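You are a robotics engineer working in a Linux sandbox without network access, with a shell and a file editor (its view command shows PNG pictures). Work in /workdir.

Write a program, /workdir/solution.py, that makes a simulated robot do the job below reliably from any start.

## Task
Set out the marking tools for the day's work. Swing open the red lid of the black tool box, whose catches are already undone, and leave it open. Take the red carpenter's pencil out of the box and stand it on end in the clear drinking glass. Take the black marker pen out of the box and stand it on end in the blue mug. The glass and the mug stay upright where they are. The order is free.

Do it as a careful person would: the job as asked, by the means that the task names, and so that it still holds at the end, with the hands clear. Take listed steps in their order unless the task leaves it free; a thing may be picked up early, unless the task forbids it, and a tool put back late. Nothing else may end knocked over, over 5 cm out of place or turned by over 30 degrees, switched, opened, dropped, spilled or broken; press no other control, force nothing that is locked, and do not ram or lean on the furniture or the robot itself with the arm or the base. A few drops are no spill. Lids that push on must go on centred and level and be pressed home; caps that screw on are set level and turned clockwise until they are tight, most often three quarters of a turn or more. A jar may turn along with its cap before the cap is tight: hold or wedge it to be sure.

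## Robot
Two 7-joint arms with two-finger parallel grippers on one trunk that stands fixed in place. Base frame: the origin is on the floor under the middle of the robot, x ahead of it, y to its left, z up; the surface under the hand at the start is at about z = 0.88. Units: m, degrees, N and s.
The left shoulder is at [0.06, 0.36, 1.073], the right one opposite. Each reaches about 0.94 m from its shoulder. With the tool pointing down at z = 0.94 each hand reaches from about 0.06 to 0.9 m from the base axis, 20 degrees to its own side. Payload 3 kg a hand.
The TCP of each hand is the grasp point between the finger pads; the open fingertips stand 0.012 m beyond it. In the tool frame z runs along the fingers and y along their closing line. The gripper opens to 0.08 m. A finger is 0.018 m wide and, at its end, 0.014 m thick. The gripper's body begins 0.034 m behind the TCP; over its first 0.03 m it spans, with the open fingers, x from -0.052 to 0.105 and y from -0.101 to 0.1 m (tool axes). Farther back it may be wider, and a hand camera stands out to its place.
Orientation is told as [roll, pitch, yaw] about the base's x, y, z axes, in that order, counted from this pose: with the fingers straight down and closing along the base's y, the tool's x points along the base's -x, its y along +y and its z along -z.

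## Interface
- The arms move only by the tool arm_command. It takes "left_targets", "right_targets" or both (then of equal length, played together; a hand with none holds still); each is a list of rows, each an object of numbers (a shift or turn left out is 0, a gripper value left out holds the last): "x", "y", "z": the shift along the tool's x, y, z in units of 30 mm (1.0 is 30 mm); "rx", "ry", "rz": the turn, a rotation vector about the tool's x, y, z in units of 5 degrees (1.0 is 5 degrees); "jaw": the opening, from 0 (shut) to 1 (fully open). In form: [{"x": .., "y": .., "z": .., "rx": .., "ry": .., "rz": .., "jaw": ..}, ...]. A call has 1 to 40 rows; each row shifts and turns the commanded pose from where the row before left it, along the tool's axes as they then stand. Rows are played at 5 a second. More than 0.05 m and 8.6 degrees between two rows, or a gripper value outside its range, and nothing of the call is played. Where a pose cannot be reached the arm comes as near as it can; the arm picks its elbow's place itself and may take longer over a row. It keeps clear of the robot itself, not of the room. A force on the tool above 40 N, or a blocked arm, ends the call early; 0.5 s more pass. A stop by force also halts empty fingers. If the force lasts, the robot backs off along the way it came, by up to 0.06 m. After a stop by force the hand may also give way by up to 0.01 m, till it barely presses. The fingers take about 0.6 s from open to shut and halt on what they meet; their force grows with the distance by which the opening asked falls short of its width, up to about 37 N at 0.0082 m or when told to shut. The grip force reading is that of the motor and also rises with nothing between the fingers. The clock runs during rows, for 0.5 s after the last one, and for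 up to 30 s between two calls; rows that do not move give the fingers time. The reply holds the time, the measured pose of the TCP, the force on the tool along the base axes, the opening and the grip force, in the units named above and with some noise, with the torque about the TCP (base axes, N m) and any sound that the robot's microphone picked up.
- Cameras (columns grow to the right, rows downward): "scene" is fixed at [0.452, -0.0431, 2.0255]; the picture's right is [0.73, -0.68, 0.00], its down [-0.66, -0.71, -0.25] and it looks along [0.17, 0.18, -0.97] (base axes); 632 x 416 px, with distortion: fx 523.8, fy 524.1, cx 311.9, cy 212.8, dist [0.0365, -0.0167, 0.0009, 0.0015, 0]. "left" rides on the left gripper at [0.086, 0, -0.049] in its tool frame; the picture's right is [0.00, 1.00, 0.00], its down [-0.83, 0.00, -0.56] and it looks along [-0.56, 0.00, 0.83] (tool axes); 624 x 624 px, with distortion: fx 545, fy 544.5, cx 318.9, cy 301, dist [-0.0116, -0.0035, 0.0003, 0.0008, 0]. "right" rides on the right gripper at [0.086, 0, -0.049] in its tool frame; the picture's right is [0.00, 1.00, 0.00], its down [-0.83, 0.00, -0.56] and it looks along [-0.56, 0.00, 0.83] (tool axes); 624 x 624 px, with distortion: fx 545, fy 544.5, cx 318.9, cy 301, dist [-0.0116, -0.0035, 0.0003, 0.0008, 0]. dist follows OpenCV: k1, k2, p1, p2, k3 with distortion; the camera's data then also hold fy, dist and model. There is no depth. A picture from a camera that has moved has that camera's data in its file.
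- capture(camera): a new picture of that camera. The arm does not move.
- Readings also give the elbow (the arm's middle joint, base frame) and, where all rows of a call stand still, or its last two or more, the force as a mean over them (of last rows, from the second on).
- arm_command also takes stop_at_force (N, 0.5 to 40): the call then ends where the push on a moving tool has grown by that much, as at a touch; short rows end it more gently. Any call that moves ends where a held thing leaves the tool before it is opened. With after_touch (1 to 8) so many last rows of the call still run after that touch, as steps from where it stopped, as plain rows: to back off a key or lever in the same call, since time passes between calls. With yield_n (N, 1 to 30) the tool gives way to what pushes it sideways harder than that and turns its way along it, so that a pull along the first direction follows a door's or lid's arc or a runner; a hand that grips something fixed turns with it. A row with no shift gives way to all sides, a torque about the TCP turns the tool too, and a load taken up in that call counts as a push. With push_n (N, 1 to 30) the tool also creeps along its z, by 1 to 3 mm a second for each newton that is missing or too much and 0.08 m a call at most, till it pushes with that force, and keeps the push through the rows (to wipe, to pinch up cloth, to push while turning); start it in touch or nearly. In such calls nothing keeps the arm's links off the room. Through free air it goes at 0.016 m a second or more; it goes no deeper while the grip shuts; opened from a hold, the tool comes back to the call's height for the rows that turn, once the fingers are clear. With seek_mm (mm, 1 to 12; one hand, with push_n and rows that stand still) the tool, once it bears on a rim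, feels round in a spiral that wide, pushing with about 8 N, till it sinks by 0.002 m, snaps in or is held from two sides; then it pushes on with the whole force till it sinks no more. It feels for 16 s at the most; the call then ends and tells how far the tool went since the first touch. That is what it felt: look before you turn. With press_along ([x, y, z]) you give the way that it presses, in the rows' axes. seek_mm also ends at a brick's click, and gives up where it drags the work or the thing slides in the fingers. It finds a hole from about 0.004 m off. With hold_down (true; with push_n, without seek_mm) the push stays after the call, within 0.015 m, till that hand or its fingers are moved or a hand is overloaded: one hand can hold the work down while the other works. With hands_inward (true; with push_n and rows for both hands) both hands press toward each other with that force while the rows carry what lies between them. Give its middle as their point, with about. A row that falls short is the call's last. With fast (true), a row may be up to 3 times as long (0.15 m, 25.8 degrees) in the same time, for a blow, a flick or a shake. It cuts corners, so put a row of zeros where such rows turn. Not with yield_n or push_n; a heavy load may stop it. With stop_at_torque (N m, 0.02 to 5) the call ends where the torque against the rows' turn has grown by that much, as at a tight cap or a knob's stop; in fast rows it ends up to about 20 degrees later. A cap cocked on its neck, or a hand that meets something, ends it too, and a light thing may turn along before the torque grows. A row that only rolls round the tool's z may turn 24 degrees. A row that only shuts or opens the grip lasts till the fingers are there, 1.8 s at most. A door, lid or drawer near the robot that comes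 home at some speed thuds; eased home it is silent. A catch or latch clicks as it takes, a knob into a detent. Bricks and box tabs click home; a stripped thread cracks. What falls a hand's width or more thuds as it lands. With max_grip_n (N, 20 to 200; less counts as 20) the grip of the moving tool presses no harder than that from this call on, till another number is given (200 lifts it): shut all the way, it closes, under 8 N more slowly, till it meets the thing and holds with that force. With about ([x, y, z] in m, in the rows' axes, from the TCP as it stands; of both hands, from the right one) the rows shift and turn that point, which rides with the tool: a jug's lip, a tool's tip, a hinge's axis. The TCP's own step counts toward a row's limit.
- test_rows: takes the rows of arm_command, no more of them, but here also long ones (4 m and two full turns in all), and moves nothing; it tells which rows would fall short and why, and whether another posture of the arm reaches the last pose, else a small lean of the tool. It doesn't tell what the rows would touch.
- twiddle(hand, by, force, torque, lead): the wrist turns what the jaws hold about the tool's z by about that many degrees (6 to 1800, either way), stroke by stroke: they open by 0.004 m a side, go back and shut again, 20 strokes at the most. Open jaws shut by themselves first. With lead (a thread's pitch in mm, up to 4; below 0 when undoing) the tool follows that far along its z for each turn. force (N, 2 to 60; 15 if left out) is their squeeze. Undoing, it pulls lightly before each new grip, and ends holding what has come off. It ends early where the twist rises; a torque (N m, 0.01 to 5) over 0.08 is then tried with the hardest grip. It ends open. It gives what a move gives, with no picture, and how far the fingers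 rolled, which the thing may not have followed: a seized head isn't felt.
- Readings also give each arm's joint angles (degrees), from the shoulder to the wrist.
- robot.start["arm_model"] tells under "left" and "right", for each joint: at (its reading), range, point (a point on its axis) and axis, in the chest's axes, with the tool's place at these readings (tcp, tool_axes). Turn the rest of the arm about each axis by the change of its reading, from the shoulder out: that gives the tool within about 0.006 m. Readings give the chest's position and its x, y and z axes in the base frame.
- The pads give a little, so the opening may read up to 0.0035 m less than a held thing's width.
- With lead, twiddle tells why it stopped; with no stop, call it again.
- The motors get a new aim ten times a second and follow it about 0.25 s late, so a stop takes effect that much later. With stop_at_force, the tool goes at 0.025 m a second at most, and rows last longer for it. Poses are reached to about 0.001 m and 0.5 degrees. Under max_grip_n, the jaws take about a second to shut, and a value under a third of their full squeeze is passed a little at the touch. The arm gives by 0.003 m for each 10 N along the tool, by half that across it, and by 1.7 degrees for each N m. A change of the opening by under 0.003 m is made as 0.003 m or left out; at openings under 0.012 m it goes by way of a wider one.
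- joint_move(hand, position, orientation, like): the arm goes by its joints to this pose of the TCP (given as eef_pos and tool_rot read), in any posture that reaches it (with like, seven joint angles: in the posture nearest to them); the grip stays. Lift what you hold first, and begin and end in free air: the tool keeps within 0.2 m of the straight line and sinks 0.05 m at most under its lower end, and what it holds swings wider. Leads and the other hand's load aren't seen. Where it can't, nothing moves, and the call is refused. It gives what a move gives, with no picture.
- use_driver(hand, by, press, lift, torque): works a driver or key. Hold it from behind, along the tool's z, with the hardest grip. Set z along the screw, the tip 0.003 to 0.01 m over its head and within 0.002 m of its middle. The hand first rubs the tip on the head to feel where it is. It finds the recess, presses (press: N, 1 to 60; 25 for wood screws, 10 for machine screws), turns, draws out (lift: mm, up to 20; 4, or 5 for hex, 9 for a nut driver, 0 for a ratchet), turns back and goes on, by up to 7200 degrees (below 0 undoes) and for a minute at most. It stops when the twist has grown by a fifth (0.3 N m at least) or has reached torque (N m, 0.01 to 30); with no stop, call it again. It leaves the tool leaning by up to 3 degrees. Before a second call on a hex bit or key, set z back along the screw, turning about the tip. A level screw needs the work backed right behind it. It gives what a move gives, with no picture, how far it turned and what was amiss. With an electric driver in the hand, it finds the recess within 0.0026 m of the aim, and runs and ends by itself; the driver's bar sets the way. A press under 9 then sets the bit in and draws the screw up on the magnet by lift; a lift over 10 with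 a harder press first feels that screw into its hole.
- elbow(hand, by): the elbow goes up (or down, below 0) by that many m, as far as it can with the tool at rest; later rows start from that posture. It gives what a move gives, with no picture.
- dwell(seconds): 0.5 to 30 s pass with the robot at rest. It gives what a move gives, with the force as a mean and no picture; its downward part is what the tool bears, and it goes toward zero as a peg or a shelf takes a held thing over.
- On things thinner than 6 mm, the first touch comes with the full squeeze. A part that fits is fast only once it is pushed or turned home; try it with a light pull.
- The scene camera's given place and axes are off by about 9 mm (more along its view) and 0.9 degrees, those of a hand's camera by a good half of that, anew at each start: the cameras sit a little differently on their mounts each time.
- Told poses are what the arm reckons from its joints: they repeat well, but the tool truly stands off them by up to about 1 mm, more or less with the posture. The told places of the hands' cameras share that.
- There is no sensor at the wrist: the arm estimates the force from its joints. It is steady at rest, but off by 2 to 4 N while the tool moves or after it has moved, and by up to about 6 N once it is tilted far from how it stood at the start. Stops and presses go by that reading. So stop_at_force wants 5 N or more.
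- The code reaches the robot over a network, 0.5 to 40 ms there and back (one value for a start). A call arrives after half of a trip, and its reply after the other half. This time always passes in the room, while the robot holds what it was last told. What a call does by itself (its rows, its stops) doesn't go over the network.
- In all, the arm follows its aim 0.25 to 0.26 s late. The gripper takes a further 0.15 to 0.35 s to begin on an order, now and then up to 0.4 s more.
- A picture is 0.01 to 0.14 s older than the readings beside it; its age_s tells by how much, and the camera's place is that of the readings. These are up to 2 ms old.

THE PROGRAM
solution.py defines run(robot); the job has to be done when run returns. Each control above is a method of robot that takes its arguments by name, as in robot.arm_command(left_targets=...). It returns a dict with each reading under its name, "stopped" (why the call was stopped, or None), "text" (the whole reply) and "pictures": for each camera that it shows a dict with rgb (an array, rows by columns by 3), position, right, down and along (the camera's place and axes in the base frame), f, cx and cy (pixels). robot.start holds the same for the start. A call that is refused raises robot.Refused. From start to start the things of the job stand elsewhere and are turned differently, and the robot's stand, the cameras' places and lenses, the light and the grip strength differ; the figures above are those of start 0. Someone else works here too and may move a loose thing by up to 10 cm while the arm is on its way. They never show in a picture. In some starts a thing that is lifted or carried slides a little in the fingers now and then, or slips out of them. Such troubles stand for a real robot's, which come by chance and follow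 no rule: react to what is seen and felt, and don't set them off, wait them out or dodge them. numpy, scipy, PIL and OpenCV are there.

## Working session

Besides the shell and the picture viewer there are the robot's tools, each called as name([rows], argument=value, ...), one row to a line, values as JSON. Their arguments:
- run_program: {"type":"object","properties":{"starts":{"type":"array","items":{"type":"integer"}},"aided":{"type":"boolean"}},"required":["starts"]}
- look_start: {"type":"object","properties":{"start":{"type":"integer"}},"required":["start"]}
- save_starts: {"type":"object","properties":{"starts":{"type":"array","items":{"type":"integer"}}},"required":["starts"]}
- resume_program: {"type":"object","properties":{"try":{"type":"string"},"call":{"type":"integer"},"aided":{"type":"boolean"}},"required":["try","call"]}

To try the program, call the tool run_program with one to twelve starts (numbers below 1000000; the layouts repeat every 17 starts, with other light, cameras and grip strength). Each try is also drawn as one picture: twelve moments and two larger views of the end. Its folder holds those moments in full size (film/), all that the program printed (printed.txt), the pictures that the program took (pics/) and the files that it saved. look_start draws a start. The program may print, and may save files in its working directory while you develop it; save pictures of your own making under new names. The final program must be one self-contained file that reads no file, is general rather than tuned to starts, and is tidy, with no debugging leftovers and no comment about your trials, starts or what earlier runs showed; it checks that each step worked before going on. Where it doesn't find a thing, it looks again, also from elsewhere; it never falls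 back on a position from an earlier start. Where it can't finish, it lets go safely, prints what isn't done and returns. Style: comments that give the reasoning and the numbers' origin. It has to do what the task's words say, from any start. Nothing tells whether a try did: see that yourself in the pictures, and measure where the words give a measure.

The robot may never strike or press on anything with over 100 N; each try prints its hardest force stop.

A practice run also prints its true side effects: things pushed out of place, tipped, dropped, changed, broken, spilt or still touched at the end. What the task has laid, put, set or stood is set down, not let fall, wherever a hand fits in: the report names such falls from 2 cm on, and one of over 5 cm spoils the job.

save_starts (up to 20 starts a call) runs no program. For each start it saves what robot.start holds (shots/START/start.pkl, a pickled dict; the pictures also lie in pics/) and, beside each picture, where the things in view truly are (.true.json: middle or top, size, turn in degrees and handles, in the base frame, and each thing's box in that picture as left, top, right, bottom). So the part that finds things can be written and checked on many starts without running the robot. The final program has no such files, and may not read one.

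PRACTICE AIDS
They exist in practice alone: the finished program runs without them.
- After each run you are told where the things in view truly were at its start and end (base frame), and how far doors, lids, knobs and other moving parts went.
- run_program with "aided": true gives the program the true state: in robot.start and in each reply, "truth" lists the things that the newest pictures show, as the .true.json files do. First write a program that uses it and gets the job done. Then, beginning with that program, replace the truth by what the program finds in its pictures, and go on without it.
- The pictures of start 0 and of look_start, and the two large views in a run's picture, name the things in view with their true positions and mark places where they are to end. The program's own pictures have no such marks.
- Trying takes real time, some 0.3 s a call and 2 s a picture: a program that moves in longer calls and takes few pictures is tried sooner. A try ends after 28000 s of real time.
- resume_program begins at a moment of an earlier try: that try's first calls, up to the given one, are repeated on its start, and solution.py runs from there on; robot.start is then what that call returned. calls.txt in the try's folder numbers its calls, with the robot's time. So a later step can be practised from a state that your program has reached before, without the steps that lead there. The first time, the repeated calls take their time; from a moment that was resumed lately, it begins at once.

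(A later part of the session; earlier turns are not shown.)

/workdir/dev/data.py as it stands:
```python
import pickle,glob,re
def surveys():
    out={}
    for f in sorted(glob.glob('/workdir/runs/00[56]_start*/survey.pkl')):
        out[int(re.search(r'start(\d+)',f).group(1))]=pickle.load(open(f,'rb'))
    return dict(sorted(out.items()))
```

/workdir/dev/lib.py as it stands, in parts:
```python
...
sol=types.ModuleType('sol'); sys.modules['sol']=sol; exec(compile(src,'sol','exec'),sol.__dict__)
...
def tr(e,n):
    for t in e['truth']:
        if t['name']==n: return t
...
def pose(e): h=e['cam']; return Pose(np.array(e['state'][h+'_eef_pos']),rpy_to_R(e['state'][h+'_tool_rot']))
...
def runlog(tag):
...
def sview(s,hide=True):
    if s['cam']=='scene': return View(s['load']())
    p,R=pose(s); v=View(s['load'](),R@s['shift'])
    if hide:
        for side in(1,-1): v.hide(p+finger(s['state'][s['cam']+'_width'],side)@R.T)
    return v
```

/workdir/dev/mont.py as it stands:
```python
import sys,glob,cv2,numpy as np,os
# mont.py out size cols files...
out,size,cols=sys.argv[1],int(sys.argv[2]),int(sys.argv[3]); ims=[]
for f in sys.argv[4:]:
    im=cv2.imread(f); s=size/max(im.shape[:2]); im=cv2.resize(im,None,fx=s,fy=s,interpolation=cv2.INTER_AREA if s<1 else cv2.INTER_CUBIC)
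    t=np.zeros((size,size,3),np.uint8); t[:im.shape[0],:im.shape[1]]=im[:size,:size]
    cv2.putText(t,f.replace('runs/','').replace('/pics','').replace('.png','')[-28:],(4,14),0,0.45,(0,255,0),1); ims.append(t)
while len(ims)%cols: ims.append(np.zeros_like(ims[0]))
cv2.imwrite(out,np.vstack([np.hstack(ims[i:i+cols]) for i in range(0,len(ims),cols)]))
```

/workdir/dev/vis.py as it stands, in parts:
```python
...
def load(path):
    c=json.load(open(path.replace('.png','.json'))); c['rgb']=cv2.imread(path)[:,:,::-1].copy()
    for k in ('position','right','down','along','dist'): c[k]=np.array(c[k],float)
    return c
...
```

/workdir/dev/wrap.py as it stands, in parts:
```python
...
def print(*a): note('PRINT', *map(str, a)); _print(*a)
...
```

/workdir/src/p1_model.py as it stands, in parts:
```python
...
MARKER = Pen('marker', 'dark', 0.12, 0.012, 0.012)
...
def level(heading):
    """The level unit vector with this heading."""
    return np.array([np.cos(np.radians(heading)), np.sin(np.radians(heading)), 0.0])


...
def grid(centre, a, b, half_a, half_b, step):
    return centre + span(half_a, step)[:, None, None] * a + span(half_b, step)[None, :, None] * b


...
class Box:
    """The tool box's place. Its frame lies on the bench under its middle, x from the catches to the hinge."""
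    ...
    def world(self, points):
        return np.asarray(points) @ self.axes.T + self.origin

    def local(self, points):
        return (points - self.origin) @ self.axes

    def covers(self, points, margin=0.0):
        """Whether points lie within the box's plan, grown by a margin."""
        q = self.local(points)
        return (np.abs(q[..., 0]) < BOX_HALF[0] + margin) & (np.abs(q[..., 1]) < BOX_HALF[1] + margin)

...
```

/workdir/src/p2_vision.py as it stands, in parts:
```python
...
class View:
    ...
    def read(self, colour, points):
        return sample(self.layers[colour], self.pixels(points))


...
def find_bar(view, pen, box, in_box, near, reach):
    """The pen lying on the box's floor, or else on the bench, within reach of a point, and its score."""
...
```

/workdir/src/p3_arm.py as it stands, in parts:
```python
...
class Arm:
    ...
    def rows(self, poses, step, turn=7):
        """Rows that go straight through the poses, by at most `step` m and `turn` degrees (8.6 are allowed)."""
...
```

run_program(starts=[38,40], aided=true)

```text
start 38: the program ran to its end; ended at 1214 s after 519 calls; force stops 0; side effects: none; picture: runs/014_start38/film.png
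truly, at the start (base frame, m): tool box lid middle [0.777, 0.05, 1.044], turned to -0.0 degrees (shut 0.0, open 105.0); tumbler middle [0.634, 0.505, 0.926], turned -56.0 degrees; mug middle [0.755, -0.365, 0.927], turned -97.0 degrees
truly, at the end (base frame, m): tool box lid middle [0.952, 0.055, 1.099], turned to 105.0 degrees (shut 0.0, open 105.0); carpenter pencil middle [0.635, 0.502, 0.967], turned -35.0 degrees; tumbler middle [0.634, 0.505, 0.926], turned -56.0 degrees; marker pen middle [0.759, -0.347, 0.947], turned -90.0 degrees; mug middle [0.755, -0.365, 0.927], turned -97.0 degrees; left tool box catch middle [0.652, 0.166, 0.96], turned to 100.0 degrees (shut 0.0, open 100.0)
truly, parts that move: tool box lid turns from 0 (shut) to 105 (open) degrees: -0 at the start, -0 to 105 on the way, 105 at the end; left tool box catch turns from 0 (shut) to 100 (open) degrees: 100 at the start, 100 to 100 on the way, 100 at the end; right tool box catch turns from 0 (shut) to 100 (open) degrees: 100 at the start, 100 to 100 on the way, 100 at the end; dowel slides from 0 (shut) to 14 (open) mm: 0 at the start, 0 to 0 on the way, 0 at the end; cam lock turns from 0 (shut) to 180 (open) degrees: 0 at the start, 0 to 0 on the way, 0 at the end; bench drill direction switch slides from -4 (shut) to 4 (open) mm: 4 at the start, 4 to 4 on the way, 4 at the end; bench drill chuck turns from 0 (shut) to 360 (open) degrees: -0 at the start, -0 to -0 on the way, -0 at the end; bench drill trigger slides from 0 (shut) to 7 (open) mm: -0 at the start, -0 to -0 on the way, -0 at the end
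the fingers came up without the marker
the left arm can't get there: it found no way there; nothing moved
the left arm can't get there: it found no way there; nothing moved
the marker is not to be seen in any place where a hand can take it
the fingers came up without the marker
the left arm can't get there: it found no way there; nothing moved
the left arm can't get there: it found no way there; nothing moved
the marker is not to be seen in any place where a hand can take it
the fingers came up without the marker
the left arm can't get there: it found no way there; nothing moved
the left arm can't get there: it found no way there; nothing moved
the marker is not to be seen in any place where a hand can take it
The lid is open and both pens stand in their cups.

start 40: the program ran to its end; ended at 291 s after 157 calls; force stops 0; side effects: none; picture: runs/014_start40/film.png
truly, at the start (base frame, m): tool box lid middle [0.777, 0.05, 1.044], turned to -0.0 degrees (shut 0.0, open 105.0); tumbler middle [0.699, 0.401, 0.926], turned -130.0 degrees; mug middle [0.767, -0.4, 0.927], turned -62.0 degrees
truly, at the end (base frame, m): tool box lid middle [0.952, 0.054, 1.099], turned to 105.0 degrees (shut 0.0, open 105.0); carpenter pencil middle [0.695, 0.399, 0.967], turned 165.0 degrees; tumbler middle [0.699, 0.401, 0.926], turned -130.0 degrees; marker pen middle [0.762, -0.385, 0.947], turned 0.0 degrees; mug middle [0.767, -0.4, 0.927], turned -62.0 degrees; left tool box catch middle [0.652, 0.165, 0.96], turned to 100.0 degrees (shut 0.0, open 100.0)
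truly, parts that move: tool box lid turns from 0 (shut) to 105 (open) degrees: -0 at the start, -0 to 105 on the way, 105 at the end; left tool box catch turns from 0 (shut) to 100 (open) degrees: 100 at the start, 100 to 100 on the way, 100 at the end; right tool box catch turns from 0 (shut) to 100 (open) degrees: 100 at the start, 100 to 100 on the way, 100 at the end; dowel slides from 0 (shut) to 14 (open) mm: 0 at the start, 0 to 0 on the way, 0 at the end; cam lock turns from 0 (shut) to 180 (open) degrees: 0 at the start, 0 to 0 on the way, 0 at the end; bench drill chuck turns from 0 (shut) to 360 (open) degrees: -0 at the start, -0 to -0 on the way, -0 at the end; bench drill direction switch slides from -4 (shut) to 4 (open) mm: 4 at the start, 4 to 4 on the way, 4 at the end; bench drill trigger slides from 0 (shut) to 7 (open) mm: -0 at the start, -0 to -0 on the way, -0 at the end
the fingers came up without the marker
The lid is open and both pens stand in their cups.
```

```bash
cd /workdir/dev; python3 rep.py 014_start40 '.*' | sed 's/ #/\n#/g' | cut -c1-200; python3 rep.py 014_start38 'grasp|find_bar|PRINT' | sed 's/ #/\n#/g' | cut -c1-200 | head -60
```

```text
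014_start40 M off 4 z [0.887, 1.007] tilt 90 P off 4 z [0.892, 1.042] tilt 90
#find_ring locate_cup glass [0.6961 0.4002 0.972 ] 0.97
#find_ring locate_cup mug [ 0.7546 -0.3864 0.975 ] 1.
#fit_box locate_shut_box red [ 0.7902 0.0701 -0.1895] 0.92
#fit_box fit_lid red [0.7796 0.0514 0.0289] 0.91
#fit_box fit_lid red [0.7801 0.0522 0.0755] 0.86
#fit_box look_into_box dark [ 0.7832 0.0532 -0.0239] 0.95
#shows_open_lid open_lid True
#find_ring locate_cup mug [ 0.7545 -0.3855 0.975 ] 1.
#fit_box look_into_box dark [0.7825 0.053 0.2378] 0.93
#find_bar sightings marker 1 [0.7665 0.101 0.89 ] 0. 0.83
#find_bar look_at_pens marker 1 [0.7671 0.1015 0.89 ] -0.5 0.8
#find_bar look_at_pens pencil 1 [0.7746 0.003 0.888 ] -1.5 0.88
#grasp left tcp [-0.0193 0.0486 0.016 ] head -0.5 skew 0. pitch 90 open 0.04 off 0. tail 0.056 
    52 pick MOVE M [-10.  51.  10.]->[  6. 118.  10.] yaw -180.0->-164.0 tilt 67
#PRINT the fingers came up without the marker
#find_ring locate_cup mug [ 0.7545 -0.3861 0.975 ] 1.
#fit_box look_into_box dark [0.7832 0.054 0.0471] 0.95
#find_bar sightings marker 1 [0.7825 0.1662 0.89 ] 19.5 0.71
#find_bar look_at_pens marker 1 [0.7838 0.1672 0.89 ] 17. 0.67
#find_bar look_at_pens pencil 1 [0.8728 0.0818 0.888 ] -80.5 0.07
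#grasp left tcp [0.0126 0.0876 0.016 ] head 197. skew 180. pitch 90 open 0.08 off 0.028 tail 0.056
#find_ring stand mug [ 0.761 -0.3851 0.975 ] 0.91
#find_ring stand mug [ 0.7615 -0.3856 0.975 ] 0.9
#find_ring stand mug [ 0.759 -0.3861 0.975 ] 0.51
#find_ring sees_standing mug [ 0.762 -0.3846 0.975 ] 0.99
#standing_score sees_standing 0.93
#find_ring locate_cup glass [0.6956 0.4 0.972 ] 0.98
#fit_box look_into_box dark [0.7825 0.0503 0.288 ] 0.9
#find_bar sightings pencil 1 [0.7735 0.0003 0.888 ] 0.5 0.79
#find_bar look_at_pens marker 1 [0.6985 0.1073 0.89 ] -90.5 0.25
#find_bar look_at_pens pencil 1 [0.7725 0.0023 0.888 ] 0. 0.82
#grasp right tcp [-0.0102 -0.0479 0.0174] head 0. skew 0. pitch 80 open 0.04 off 0. tail 0.075
#find_ring stand glass [0.6976 0.398 0.972 ] 0.92
#find_ring stand glass [0.6966 0.3985 0.972 ] 0.93
#find_ring stand glass [0.6966 0.399 0.972 ] 0.93
#find_ring sees_standing glass [0.6966 0.3985 0.972 ] 0.94
#standing_score sees_standing 1.
#fit_box look_into_box dark [0.7829 0.0531 0.1238] 0.95
#shows_open_lid open_lid True
#PRINT The lid is open and both pens stand in their cups.
014_start38 M off 2 z [0.887, 1.007] tilt 90 P off 3 z [0.892, 1.042] tilt 90
#find_bar sightings marker 1 [0.7685 0.1016 0.89 ] 0. 0.84
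#find_bar look_at_pens marker 1 [0.768 0.1026 0.89 ] 0. 0.78
#find_bar look_at_pens pencil 1 [0.775 0.0031 0.888 ] -0.5 0.9
#grasp left tcp [-0.0165 0.049 0.016 ] head 0. skew 0. pitch 90 open 0.04 off 0. tail 0.06 
    52 pick MOVE M [-10.  52.  10.]->[-11. 147.  10.] yaw -180.0->144.0 tilt 113
#PRINT the fingers came up without the marker
#find_bar sightings marker 1 [0.7678 0.1954 0.89 ] -42.5 0.52
#find_bar look_at_pens marker 1 [0.7669 0.1985 0.89 ] -36. 0.54
#find_bar look_at_pens pencil 1 [0.7564 0.2086 0.888 ] -36.5 0.07
#find_bar sightings marker 0 [ 0.8969 -0.4335 0.886 ] 67.5 0.42
#PRINT the left arm can't get there: it found no way there; nothing moved
#find_bar look_at_pens marker 0 [ 0.8846 -0.4335 0.886 ] 69.5 0.26
#find_bar look_at_pens pencil 0 [ 0.7899 -0.3601 0.884 ] -78.5 0.1
#find_bar sightings marker 1 [ 0.7518 -0.0766 0.89 ] -87. 0.07
#find_bar sightings marker 0 [0.8513 0.449 0.886 ] -79. 0.41
#find_bar look_at_pens marker 0 [0.8618 0.4331 0.886 ] 68.5 0.24
#find_bar look_at_pens pencil 0 [0.8663 0.4691 0.884 ] -83.5 0.23
#find_bar sightings marker 1 [0.7804 0.1867 0.89 ] -35.5 0.64
#find_bar look_at_pens marker 1 [0.7659 0.199 0.89 ] -36. 0.53
#find_bar look_at_pens pencil 1 [0.7563 0.2083 0.888 ] -34.5 0.07
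#find_bar sightings marker 0 [ 0.4084 -0.0186 0.886 ] -46. 0.38
#find_bar look_at_pens marker 0 [0.3055 0.0457 0.886 ] -43. 0.35
#find_bar look_at_pens pencil 0 [ 0.3199 -0.1036 0.884 ] 86.5 0.05
#find_bar sightings marker 1 [ 0.788 -0.0086 0.89 ] -4.5 0.39
#find_bar look_at_pens marker 1 [0.8721 0.0926 0.89 ] 74. 0.44
#find_bar look_at_pens pencil 1 [0.774 0.0044 0.888 ] -0.5 0.92
#find_bar sightings marker 0 [0.4068 0.1223 0.886 ] -45.5 0.41
#find_bar look_at_pens marker 0 [0.3008 0.14 0.886 ] -38.5 0.33
#find_bar look_at_pens pencil 0 [0.3028 0.207 0.884 ] -87. 0.04
#find_bar sightings marker 1 [0.7692 0.1878 0.89 ] -33. 0.68
#find_bar look_at_pens marker 1 [0.7667 0.1989 0.89 ] -36. 0.54
#find_bar look_at_pens pencil 1 [0.7568 0.2072 0.888 ] -34. 0.06
#find_bar sightings marker 0 [ 0.3988 -0.419 0.886 ] 36. 0.45
#PRINT the left arm can't get there: it found no way there; nothing moved
#find_bar look_at_pens marker 0 [ 0.2949 -0.3406 0.886 ] 35.5 0.37
#find_bar look_at_pens pencil 0 [ 0.3807 -0.3938 0.884 ] -76.5 0.03
#find_bar sightings marker 1 [ 0.2883 -0.094 0.89 ] -93. -1.
#find_bar sightings marker 0 [0.426 0.3693 0.886 ] -77.5 0.37
#find_bar look_at_pens marker 0 [0.3176 0.2981 0.886 ] -41.5 0.38
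#find_bar look_at_pens pencil 0 [0.3335 0.4178 0.884 ] 73. 0.04
#find_bar sightings marker 1 [0.2908 1.053 0.89 ] -93. -1.
#PRINT the marker is not to be seen in any place where a hand can take it
#find_bar sightings marker 1 [0.7673 0.1946 0.89 ] -42. 0.5
#find_bar look_at_pens marker 1 [0.7658 0.1994 0.89 ] -36. 0.57
#find_bar look_at_pens pencil 1 [0.7557 0.2092 0.888 ] -36. 0.06
#grasp left tcp [-0.0135 0.0839 0.016 ] head -26. skew 10. pitch 90 open 0.08 off -0.0536 tail 0.092
#PRINT the fingers came up without the marker
#find_bar sightings marker 1 [0.7675 0.1942 0.89 ] -42.5 0.5
#find_bar look_at_pens marker 1 [0.7669 0.1984 0.89 ] -36. 0.54
#find_bar look_at_pens pencil 1 [0.7572 0.2073 0.888 ] -35. 0.07
#find_bar sightings marker 0 [ 0.8966 -0.4351 0.886 ] 69. 0.44
#PRINT the left arm can't get there: it found no way there; nothing moved
#find_bar look_at_pens marker 0 [ 0.8848 -0.4338 0.886 ] 69.5 0.27
#find_bar look_at_pens pencil 0 [ 0.79 -0.3616 0.884 ] -78. 0.09
#find_bar sightings marker 1 [ 0.7506 -0.0759 0.89 ] -90. 0.07
#find_bar sightings marker 0 [0.8515 0.4497 0.886 ] -79. 0.43
#find_bar look_at_pens marker 0 [0.8618 0.4361 0.886 ] 68. 0.24
#find_bar look_at_pens pencil 0 [0.8661 0.4683 0.884 ] -84. 0.22
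#find_bar sightings marker 1 [0.7809 0.186 0.89 ] -35.5 0.65
```

```bash
cd /workdir/dev; python3 rep.py 014_start38 'grasp|PRINT the fing' | sed 's/ #/\n#/g' | cut -c1-200; python3 - <<'E'
from lib import *
L,S=runlog('014_start38')
prev=None
for s in S:
    t=tr(s,'marker pen'); b=tr(s,'tool box')
    if t and b and 'look_at_pens' in s['where'] and s['cam']=='left':
        k=(t['centre'],t['yaw'],b['centre'])
        if k!=prev: print(s['file'][-14:],k)
        prev=k
n=0
for e in L:
    if e['call'] in('note','start'): continue
    n+=1
    if e['call']=='arm_command' and 'pick' in e['where'] and ('set_down' in e['where'] or 'grip' in e['where']) and 'left_targets' in e['kw']:
        r=e['reply']; print(n,e['where'][1:3],r['left_eef_pos'],r['left_width'],r['left_wrist_force'])
E
```

```text
014_start38 M off 2 z [0.887, 1.007] tilt 90 P off 3 z [0.892, 1.042] tilt 90
#grasp left tcp [-0.0165 0.049 0.016 ] head 0. skew 0. pitch 90 open 0.04 off 0. tail 0.06 
    52 pick MOVE M [-10.  52.  10.]->[-11. 147.  10.] yaw -180.0->144.0 tilt 113
#PRINT the fingers came up without the marker
#grasp left tcp [-0.0135 0.0839 0.016 ] head -26. skew 10. pitch 90 open 0.08 off -0.0536 tail 0.092
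#PRINT the fingers came up without the marker
#grasp left tcp [-0.0163 0.086 0.016 ] head -26. skew 10. pitch 90 open 0.08 off -0.0529 tail 0.088
#PRINT the fingers came up without the marker
#grasp left tcp [0.0018 0.0974 0.016 ] head 134. skew 170. pitch 90 open 0.08 off 0.0197 tail 0.012
#grasp left tcp [-0.0165 -0.0027 0.016 ] head -0.5 skew 0. pitch 90 open 0.04 off -0. tail 0.028 
    409 lay_down SLIDE P left [20.5 55.  27.4]->[20.1 55.   9.5] tilt 0
#grasp left tcp [-0.0035 0.0025 0.0174] head 0. skew 0. pitch 80 open 0.04 off 0. tail 0.056
#grasp right tcp [-0.0108 -0.05 0.0174] head 0. skew 0. pitch 80 open 0.04 off 0. tail 0.075
s/059_left.png ([0.77, 0.102, 0.89], -180.0, [0.78, 0.054, 0.941])
s/086_left.png ([0.769, 0.197, 0.89], 144.0, [0.78, 0.054, 0.941])
s/211_left.png ([0.769, 0.197, 0.89], 143.0, [0.78, 0.054, 0.941])
s/328_left.png ([0.769, 0.197, 0.89], 144.0, [0.78, 0.054, 0.941])
s/446_left.png ([0.801, 0.052, 0.89], 1.0, [0.78, 0.054, 0.941])
s/482_left.png ([0.786, 0.059, 0.89], 0.0, [0.78, 0.054, 0.941])
50 ['grip', 'pick'] [0.7346, 0.1012, 1.08] 0.04 [-1.9, 0.1, -0.6]
53 ['set_down', 'pick'] [0.7688, 0.1015, 0.8964] 0.04 [-0.9, 1.4, 2.8]
54 ['go', 'set_down'] [0.7684, 0.1016, 0.8975] 0.04 [-1.0, 1.6, 1.5]
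55 ['grip', 'pick'] [0.7684, 0.1016, 0.8975] 0.0 [-1.0, 1.6, 1.5]
56 ['grip', 'pick'] [0.7684, 0.1016, 0.8975] 0.0198 [-1.0, 1.7, 1.6]
155 ['grip', 'pick'] [0.7333, 0.1945, 1.08] 0.0797 [-1.8, 1.5, -1.1]
158 ['set_down', 'pick'] [0.7721, 0.1364, 0.9073] 0.0797 [-1.0, 1.2, 0.9]
159 ['go', 'set_down'] [0.7719, 0.1364, 0.9083] 0.0797 [-1.0, 1.3, 0.5]
160 ['grip', 'pick'] [0.7718, 0.1364, 0.9083] 0.0 [-1.1, 1.3, 0.5]
161 ['grip', 'pick'] [0.7718, 0.1364, 0.9083] 0.0198 [-1.1, 1.4, 0.5]
260 ['grip', 'pick'] [0.7346, 0.1948, 1.0793] 0.0797 [-1.6, 1.6, 0.5]
263 ['set_down', 'pick'] [0.7675, 0.1389, 0.9071] 0.0797 [-1.2, 2.5, 2.1]
264 ['go', 'set_down'] [0.7676, 0.1388, 0.9083] 0.0797 [-1.2, 2.6, 1.0]
265 ['grip', 'pick'] [0.7676, 0.1389, 0.9082] 0.0 [-1.4, 2.7, 0.9]
266 ['grip', 'pick'] [0.7676, 0.1389, 0.9082] 0.0198 [-1.4, 2.6, 1.0]
365 ['grip', 'pick'] [0.7326, 0.1967, 1.0805] 0.08 [-1.6, 1.3, 0.5]
368 ['set_down', 'pick'] [0.7871, 0.1502, 0.8965] 0.08 [-3.5, 1.7, 2.8]
369 ['go', 'set_down'] [0.7871, 0.1504, 0.8976] 0.08 [-2.9, 2.0, 1.8]
370 ['grip', 'pick'] [0.7871, 0.1504, 0.8977] 0.0102 [-3.1, 2.1, 1.9]
400 ['grip', 'pick'] [0.7345, 0.048, 1.0793] 0.04 [-2.3, 3.5, 0.0]
403 ['set_down', 'pick'] [0.7696, 0.0505, 0.8965] 0.04 [-0.2, 2.2, 1.9]
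404 ['go', 'set_down'] [0.7693, 0.0506, 0.8974] 0.04 [0.1, 2.0, 0.1]
405 ['grip', 'pick'] [0.7693, 0.0506, 0.8974] 0.0102 [-0.1, 2.0, 0.3]
427 ['grip', 'pick'] [0.7336, 0.0553, 1.0797] 0.04 [-3.3, 2.3, -1.4]
430 ['set_down', 'pick'] [0.7819, 0.056, 0.8976] 0.04 [-3.8, 0.9, 3.1]
431 ['go', 'set_down'] [0.782, 0.0561, 0.8985] 0.04 [-3.5, 1.3, 1.8]
432 ['grip', 'pick'] [0.782, 0.0561, 0.8985] 0.0099 [-3.5, 1.3, 1.8]
```

```bash
cd /workdir/dev; python3 mont.py /workdir/view/m.png 520 3 ../runs/014_start38/pics/{082_left,086_left}.png $(ls ../runs/014_start40/pics/*_left.png | sed -n 12p); ls ../runs/014_start38/pics/ | grep png | head -20 | tr '\n' ' '
```

```text
000_left.png 000_right.png 000_scene.png 007_left.png 012_right.png 015_left.png 021_right.png 028_scene.png 031_left.png 034_left.png 046_left.png 050_right.png 054_left.png 059_left.png 077_right.png 081_left.png 086_left.png 092_right.png 101_right.png 106_left.png [ WARN:0@0.006] global loadsave.cpp:275 findDecoder imread_('../runs/014_start38/pics/082_left.png'): can't open/read file: check file path/integrity
Traceback (most recent call last):
  File "/workdir/dev/mont.py", line 5, in <module>
    im=cv2.imread(f); s=size/max(im.shape[:2]); im=cv2.resize(im,None,fx=s,fy=s,interpolation=cv2.INTER_AREA if s<1 else cv2.INTER_CUBIC)
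                                 ^^^^^^^^
AttributeError: 'NoneType' object has no attribute 'shape'
```

View /workdir/view/m.png

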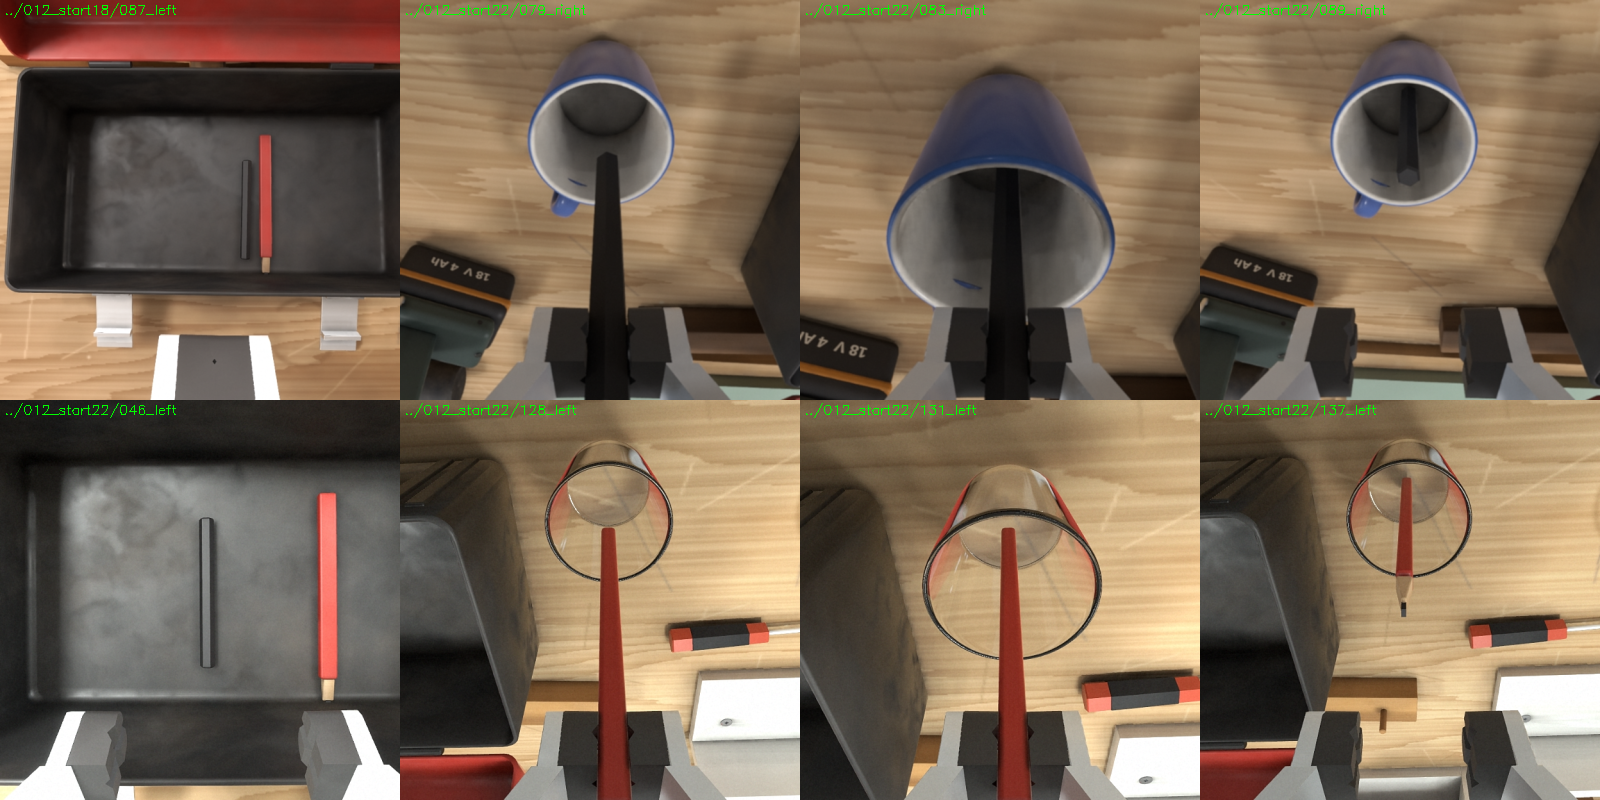

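```bash
cd /workdir/dev; python3 mont.py /workdir/view/m.png 520 3 ../runs/014_start38/pics/{081_left,086_left}.png ../runs/014_start40/pics/086_left.png
```

```text
(no output)
```

View /workdir/view/m.png

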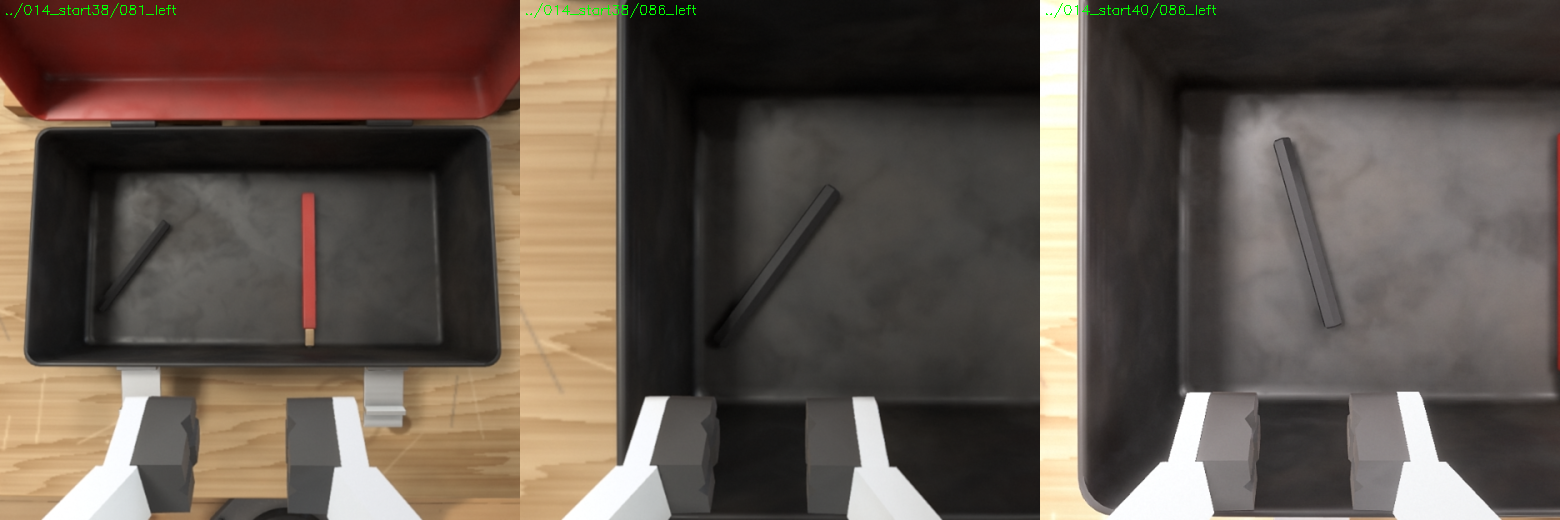

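```bash
cd /workdir/dev; nproc; free -g | head -2; cat > bars.py <<'E'
"""offline test of find_bar on logged in-box views"""
from lib import *
import multiprocessing as mp,os
def cases(prefixes):
    out=[]
    for d in sorted(sum((glob.glob(f'/workdir/runs/{p}*') for p in prefixes),[])):
        tag=d.split('/')[-1]; cache=f'/tmp/cases_{tag}.pkl'
        if not os.path.exists(d+'/log.pkl'): continue
        if not os.path.exists(cache):
            L,S=runlog(tag); C=[]; seen=set()
            for s in S:
                w=s['where']
                if s['cam']=='scene': continue
                p,R=pose(s)
                kind='far' if 'look_into_box' in w else 'near' if ('look_at_pens' in w or (w[1]=='pick' and p[2]>1.07)) else 'survey' if ('survey' in w or 'search' in w) else None
                b=s['known'].get('tool box')
                if kind is None or b is None: continue
                key=(kind,s['cam'],tuple(np.round(p/0.03)),str([(tr(s,n) or {}).get('centre') for n in('marker pen','carpenter pencil')]))
                if key in seen: continue
                seen.add(key)
                C.append(dict(tag=tag,kind=kind,box=(*b['centre'][:2],(b['yaw']+90+90)%180-90),**{k:s[k] for k in('file','cam','state','truth','shift')}))
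            pickle.dump(C,open(cache,'wb'))
        out+=pickle.load(open(cache,'rb'))
    return out
def cview(c):
    from vis import load
    return sview(dict(c,load=lambda: load(c['file'])))
def one(a):
    c,pen,in_box=a; cv2.setNumThreads(1)
    v=cview(c); box=Box(*c['box']); t=tr(c,'marker pen' if pen is MARKER or pen==MARKER else 'carpenter pencil')
    p=pose(c).p
    if c['kind']=='far': near,reach=box.origin,.21
    elif c['kind']=='near': near,reach=p+0.05*pose(c).R[:,0]*[1,1,0]/0.83,.13
    else: near,reach=v.origin+.06*X,.3
    bar,sc=sol.find_bar(v,pen,box,in_box,near,reach)
    there=t is not None and t['centre'][2]<0.905 and bool(box.covers(np.array(t['centre'])))==in_box and np.linalg.norm((np.array(t['centre'])-near)[:2])<reach-.01
    err=dh=None
    if t is not None:
        d=bar.centre-t['centre']; err=(d@level(t['yaw'])*1e3,d@level(t['yaw']+90)*1e3); dh=(bar.heading-t['yaw']+90)%180-90
    return dict(f=c['tag'][:3]+'_'+c['tag'][9:]+'/'+c['file'].split('/')[-1][:-4],kind=c['kind'],there=there,score=sc,err=err,dh=dh,at=box.local(bar.centre)*1e3,h=bar.heading)
def evaluate(C,pen,in_box,n=6):
    with mp.Pool(os.cpu_count()) as P: R=P.map(one,[(c,pen,in_box) for c in C],1)
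    for kind in sorted({r['kind'] for r in R}):
        K=[r for r in R if r['kind']==kind]
        hit=lambda r: r['err'] is not None and np.hypot(*r['err'])<25 and abs(r['dh'])<15
        good=sorted([r for r in K if r['there'] and hit(r)],key=lambda r:r['score']); bad=sorted([r for r in K if not hit(r)],key=lambda r:-r['score'])
        print(pen.name,kind,'true',len(good),'missed',[(r['f'],round(r['score'],2)) for r in bad if r['there']],'false',len(bad))
        if good:
            E=np.abs([(*r['err'],r['dh']) for r in good]); print('   err max',E.max(0),'mean',E.mean(0),'median score',round(np.median([r['score'] for r in good]),2))
            print('   low ',*[f"{r['f']} {r['score']:.2f};" for r in good[:n]])
        print('   high',*[f"{r['f']} {r['score']:.2f} {r['at'][:2].round()} {r['h']:.0f};" for r in bad[:n//2+1]])
    return R
if __name__=='__main__':
    C=[c for c in cases(['011','012','014']) if c['kind']!='survey']; print(len(C)); t=time.time()
    evaluate(C,MARKER,True); print(time.time()-t)
E
python3 bars.py
```

```text
2
               total        used        free      shared  buff/cache   available
Mem:               3           0           3           0           0           3
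85
Still running in the background as job /tmp/bash_jobs.1000/24d0c075e2ca (pid 3585).
```

```bash
top -b -n1 | head -12; kill -- -$(cat /tmp/bash_jobs.1000/24d0c075e2ca/pid); cd /workdir/dev; sed -i 's/^from lib import \*/import os; os.environ["OPENBLAS_NUM_THREADS"]="1"\nimport cv2; cv2.setNumThreads(0)\nfrom lib import */; s/; cv2.setNumThreads(1)//' bars.py; timeout 500 python3 bars.py
```

```text
top - 21:46:25 up  3:05,  0 users,  load average: 0.00, 0.03, 0.14
Tasks: 84 total, 1 running, 83 sleep, 0 d-sleep, 0 stopped, 0 zombie
%Cpu(s):  0.0 us,  0.0 sy,  0.0 ni, 97.6 id,  2.4 wa,  0.0 hi,  0.0 si,  0.0 st 
MiB Mem :   3984.7 total,   3701.6 free,    352.4 used,    109.5 buff/cache     
MiB Swap:      0.0 total,      0.0 free,      0.0 used.   3632.3 avail Mem 

  PID USER      PR  NI    VIRT    RES    SHR S  %CPU  %MEM     TIME+ COMMAND
    1 root      10 -10   65648  13584  10132 S   0.0   0.3   0:45.00 process_a+
    2 root      20   0       0      0      0 S   0.0   0.0   0:00.00 kthreadd
    3 root      20   0       0      0      0 S   0.0   0.0   0:00.00 pool_work+
    4 root       0 -20       0      0      0 I   0.0   0.0   0:00.00 kworker/R+
    5 root       0 -20       0      0      0 I   0.0   0.0   0:00.00 kworker/R+
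85
marker far true 28 missed [] false 15
   err max [4.5 8.7 6.5] mean [1.6 2.  0.8] median score 0.82
   low  012_18/087_left 0.42; 014_38/081_left 0.52; 012_19/085_right 0.68; 012_19/065_left 0.70; 014_40/081_left 0.71; 012_19/075_left 0.72;
   high 012_19/122_right 0.71 [ 27. 105.] 1; 012_25/093_right 0.33 [-44. 167.] -16; 011_3/097_right 0.31 [-46. 173.] -18; 012_26/094_right 0.31 [-46. 166.] -18;
marker near true 22 missed [] false 20
   err max [4.  2.6 2. ] mean [1.4 0.8 0.5] median score 0.8
   low  014_38/118_left 0.53; 014_38/086_left 0.54; 014_38/188_left 0.56; 012_19/068_left 0.67; 014_40/086_left 0.67; 012_18/068_left 0.73;
   high 012_27/096_right 0.41 [-101.  -35.] -90; 014_38/531_right 0.41 [-102.  -55.] -91; 012_26/097_right 0.40 [-101.  -46.] -91; 012_22/097_right 0.39 [-101.  -55.] -90;
110.92537021636963
```

```bash
cd /workdir/dev; cat > t14.py <<'E'
from bars import *
C=cases(['012','014']); rows=[]
for name,at in [('start18/pics/087_left',None),('start38/pics/081_left',None),('start38/pics/086_left',None),('start40/pics/086_left',None),('start19/pics/068_left',None),('start22/pics/046_left',None),('start25/pics/093_right',(-.044,.167,-16)),('start27/pics/096_right',(-.094,-.035,-90))]:
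    c=[c for c in C if name in c['file']][0]; v=cview(c); t=tr(c,'marker pen'); box=Box(*c['box'])
    ctr,h=(np.array(t['centre']),t['yaw']) if at is None else (box.world([*at[:2],.01]),at[2])
    im=v.read('dark',grid(ctr,level(h),level(h+90),.09,.028,.0003)); im=np.nan_to_num(im-np.nanmedian(im))
    rows.append(np.clip(128-im*220,0,255).astype(np.uint8))
cv2.imwrite('/workdir/view/m.png',np.hstack(rows))
E
python3 t14.py
```

```text
(no output)
```

View /workdir/view/m.png

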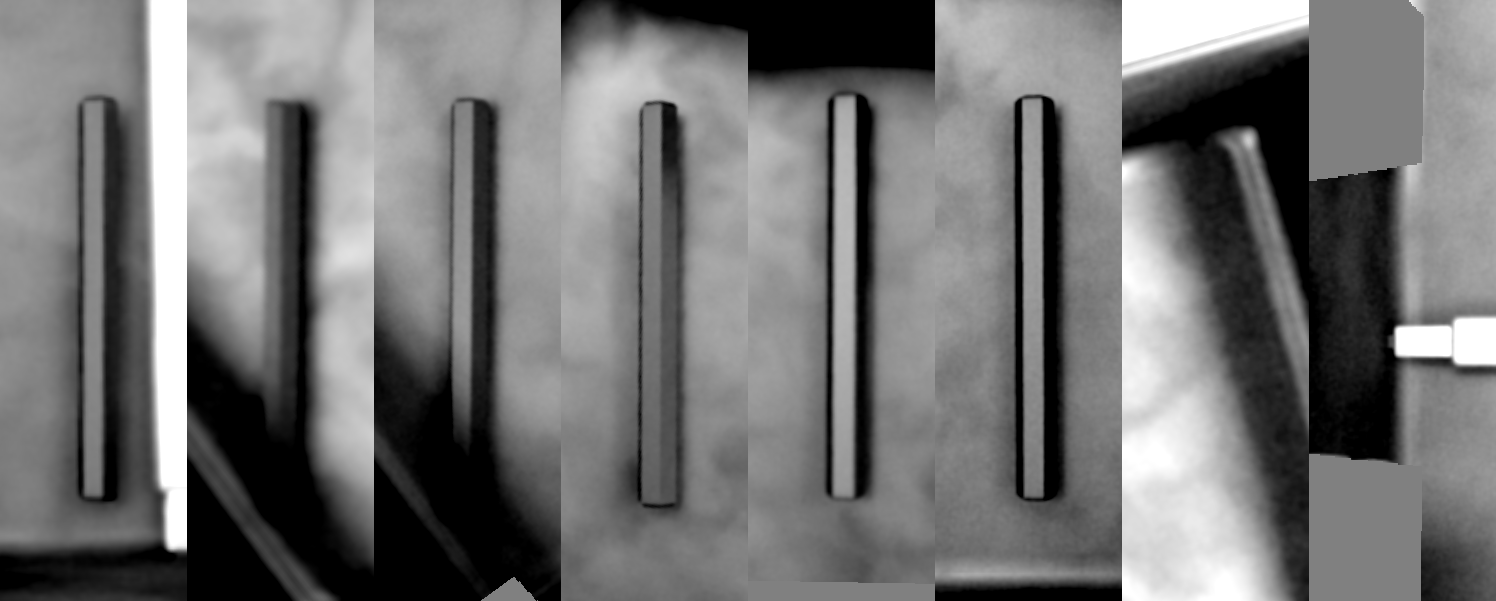

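```bash
cd /workdir/dev; cat > t15.py <<'E'
from bars import *
def make(sat,flanks,grounds,mix,along,crisp=False):
    def bar_scores(image, pen, step, in_box):
        image = cv2.GaussianBlur(image, (1, round(2*along/step)|1), along/step/2)
        if crisp:
            fine=np.abs(image-cv2.GaussianBlur(image,(round(.006/step)|1,1),.0012/step))
        def beside(side, distances, im=image):
            return [np.roll(im, side * round((pen.width / 2 + d) / step), 1) for d in distances]
        sides, away = [], round((pen.length / 2 + 0.012) / step)
        for side in (1, -1):
            if crisp: edge=np.clip(np.nan_to_num(np.maximum.reduce(beside(side,flanks,fine))/sat-.25),-.5,1)
            else:
                flank = np.maximum.reduce(beside(side, flanks)); ground = np.minimum.reduce(beside(side, grounds))
                edge = np.clip(np.nan_to_num(flank - ground) / sat, -0.5, 1)
            body, beyond = (cv2.blur(edge, (1, round(length / step) | 1)) for length in (pen.length, 0.02))
            beyond = cv2.dilate(beyond, np.ones((1, round(0.016 / step) | 1), np.uint8)) if not crisp else beyond
            sides.append(body - np.clip(np.maximum(np.roll(beyond, away, 0), np.roll(beyond, -away, 0)), 0, 1))
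        return mix*np.minimum(*sides)+(1-mix)*(sides[0]+sides[1])/2
    return bar_scores
C=[c for c in cases(['012_start18','012_start19','012_start25','012_start27','014']) if c['kind']!='survey' and '122_right' not in c['file']]; print(len(C))
for a in [(.15,(-.002,-.001,0),(.002,.003),.5,.004),(.02,(-.002,-.001,0,.001),None,.5,.004,True)]:
    print(a); sol.bar_scores=make(*a); evaluate(C,MARKER,True)
E
timeout 550 python3 t15.py
```

```text
51
(0.15, (-0.002, -0.001, 0), (0.002, 0.003), 0.5, 0.004)
marker far true 16 missed [] false 6
   err max [5.4 5.6 3. ] mean [1.8 1.8 0.8] median score 0.74
   low  014_38/081_left 0.37; 012_18/087_left 0.41; 014_40/081_left 0.45; 012_19/085_right 0.60; 012_19/075_left 0.69; 012_19/065_left 0.70;
   high 014_38/527_right 0.19 [-44. -37.] 12; 012_25/093_right 0.18 [-43. -40.] 12; 014_40/136_right 0.17 [-45. -40.] 12; 012_27/093_right 0.16 [-40. -35.] 12;
marker near true 13 missed [('014_40/086_left', 0.34)] false 16
   err max [4.2 6.6 0.5] mean [1.7 1.1 0.3] median score 0.68
   low  014_38/118_left 0.40; 014_38/086_left 0.46; 014_38/188_left 0.47; 012_19/068_left 0.60; 014_38/059_left 0.66; 012_18/046_left 0.67;
   high 012_19/088_right 0.51 [ -95. -140.] -85; 014_40/086_left 0.34 [-104.  121.] -90; 014_38/531_right 0.32 [-101.  -51.] -90; 012_27/096_right 0.31 [-101.  -38.] 89;
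(0.02, (-0.002, -0.001, 0, 0.001), None, 0.5, 0.004, True)
marker far true 16 missed [] false 6
   err max [6.4 4.7 7. ] mean [1.6 1.4 1. ] median score 0.96
   low  014_38/081_left 0.71; 012_19/085_right 0.84; 012_27/042_left 0.91; 012_19/075_left 0.93; 012_19/065_left 0.93; 012_25/038_left 0.94;
   high 014_38/527_right 0.59 [-45. -45.] 13; 012_25/093_right 0.57 [-40. -57.] -14; 014_40/136_right 0.55 [-20. -54.] -17; 012_27/093_right 0.55 [-39. -41.] 12;
marker near true 14 missed [] false 15
   err max [3.  4.4 5. ] mean [1.1 2.1 2.1] median score 0.97
   low  014_38/086_left 0.78; 014_38/188_left 0.80; 014_38/118_left 0.82; 012_27/045_left 0.91; 012_19/068_left 0.93; 014_40/086_left 0.94;
   high 014_38/135_left 0.60 [-41. -56.] -14; 014_38/255_left 0.58 [-41. -56.] -14; 012_25/096_right 0.57 [-42. -56.] -15; 012_19/088_right 0.55 [ 14. -58.] 11;
```

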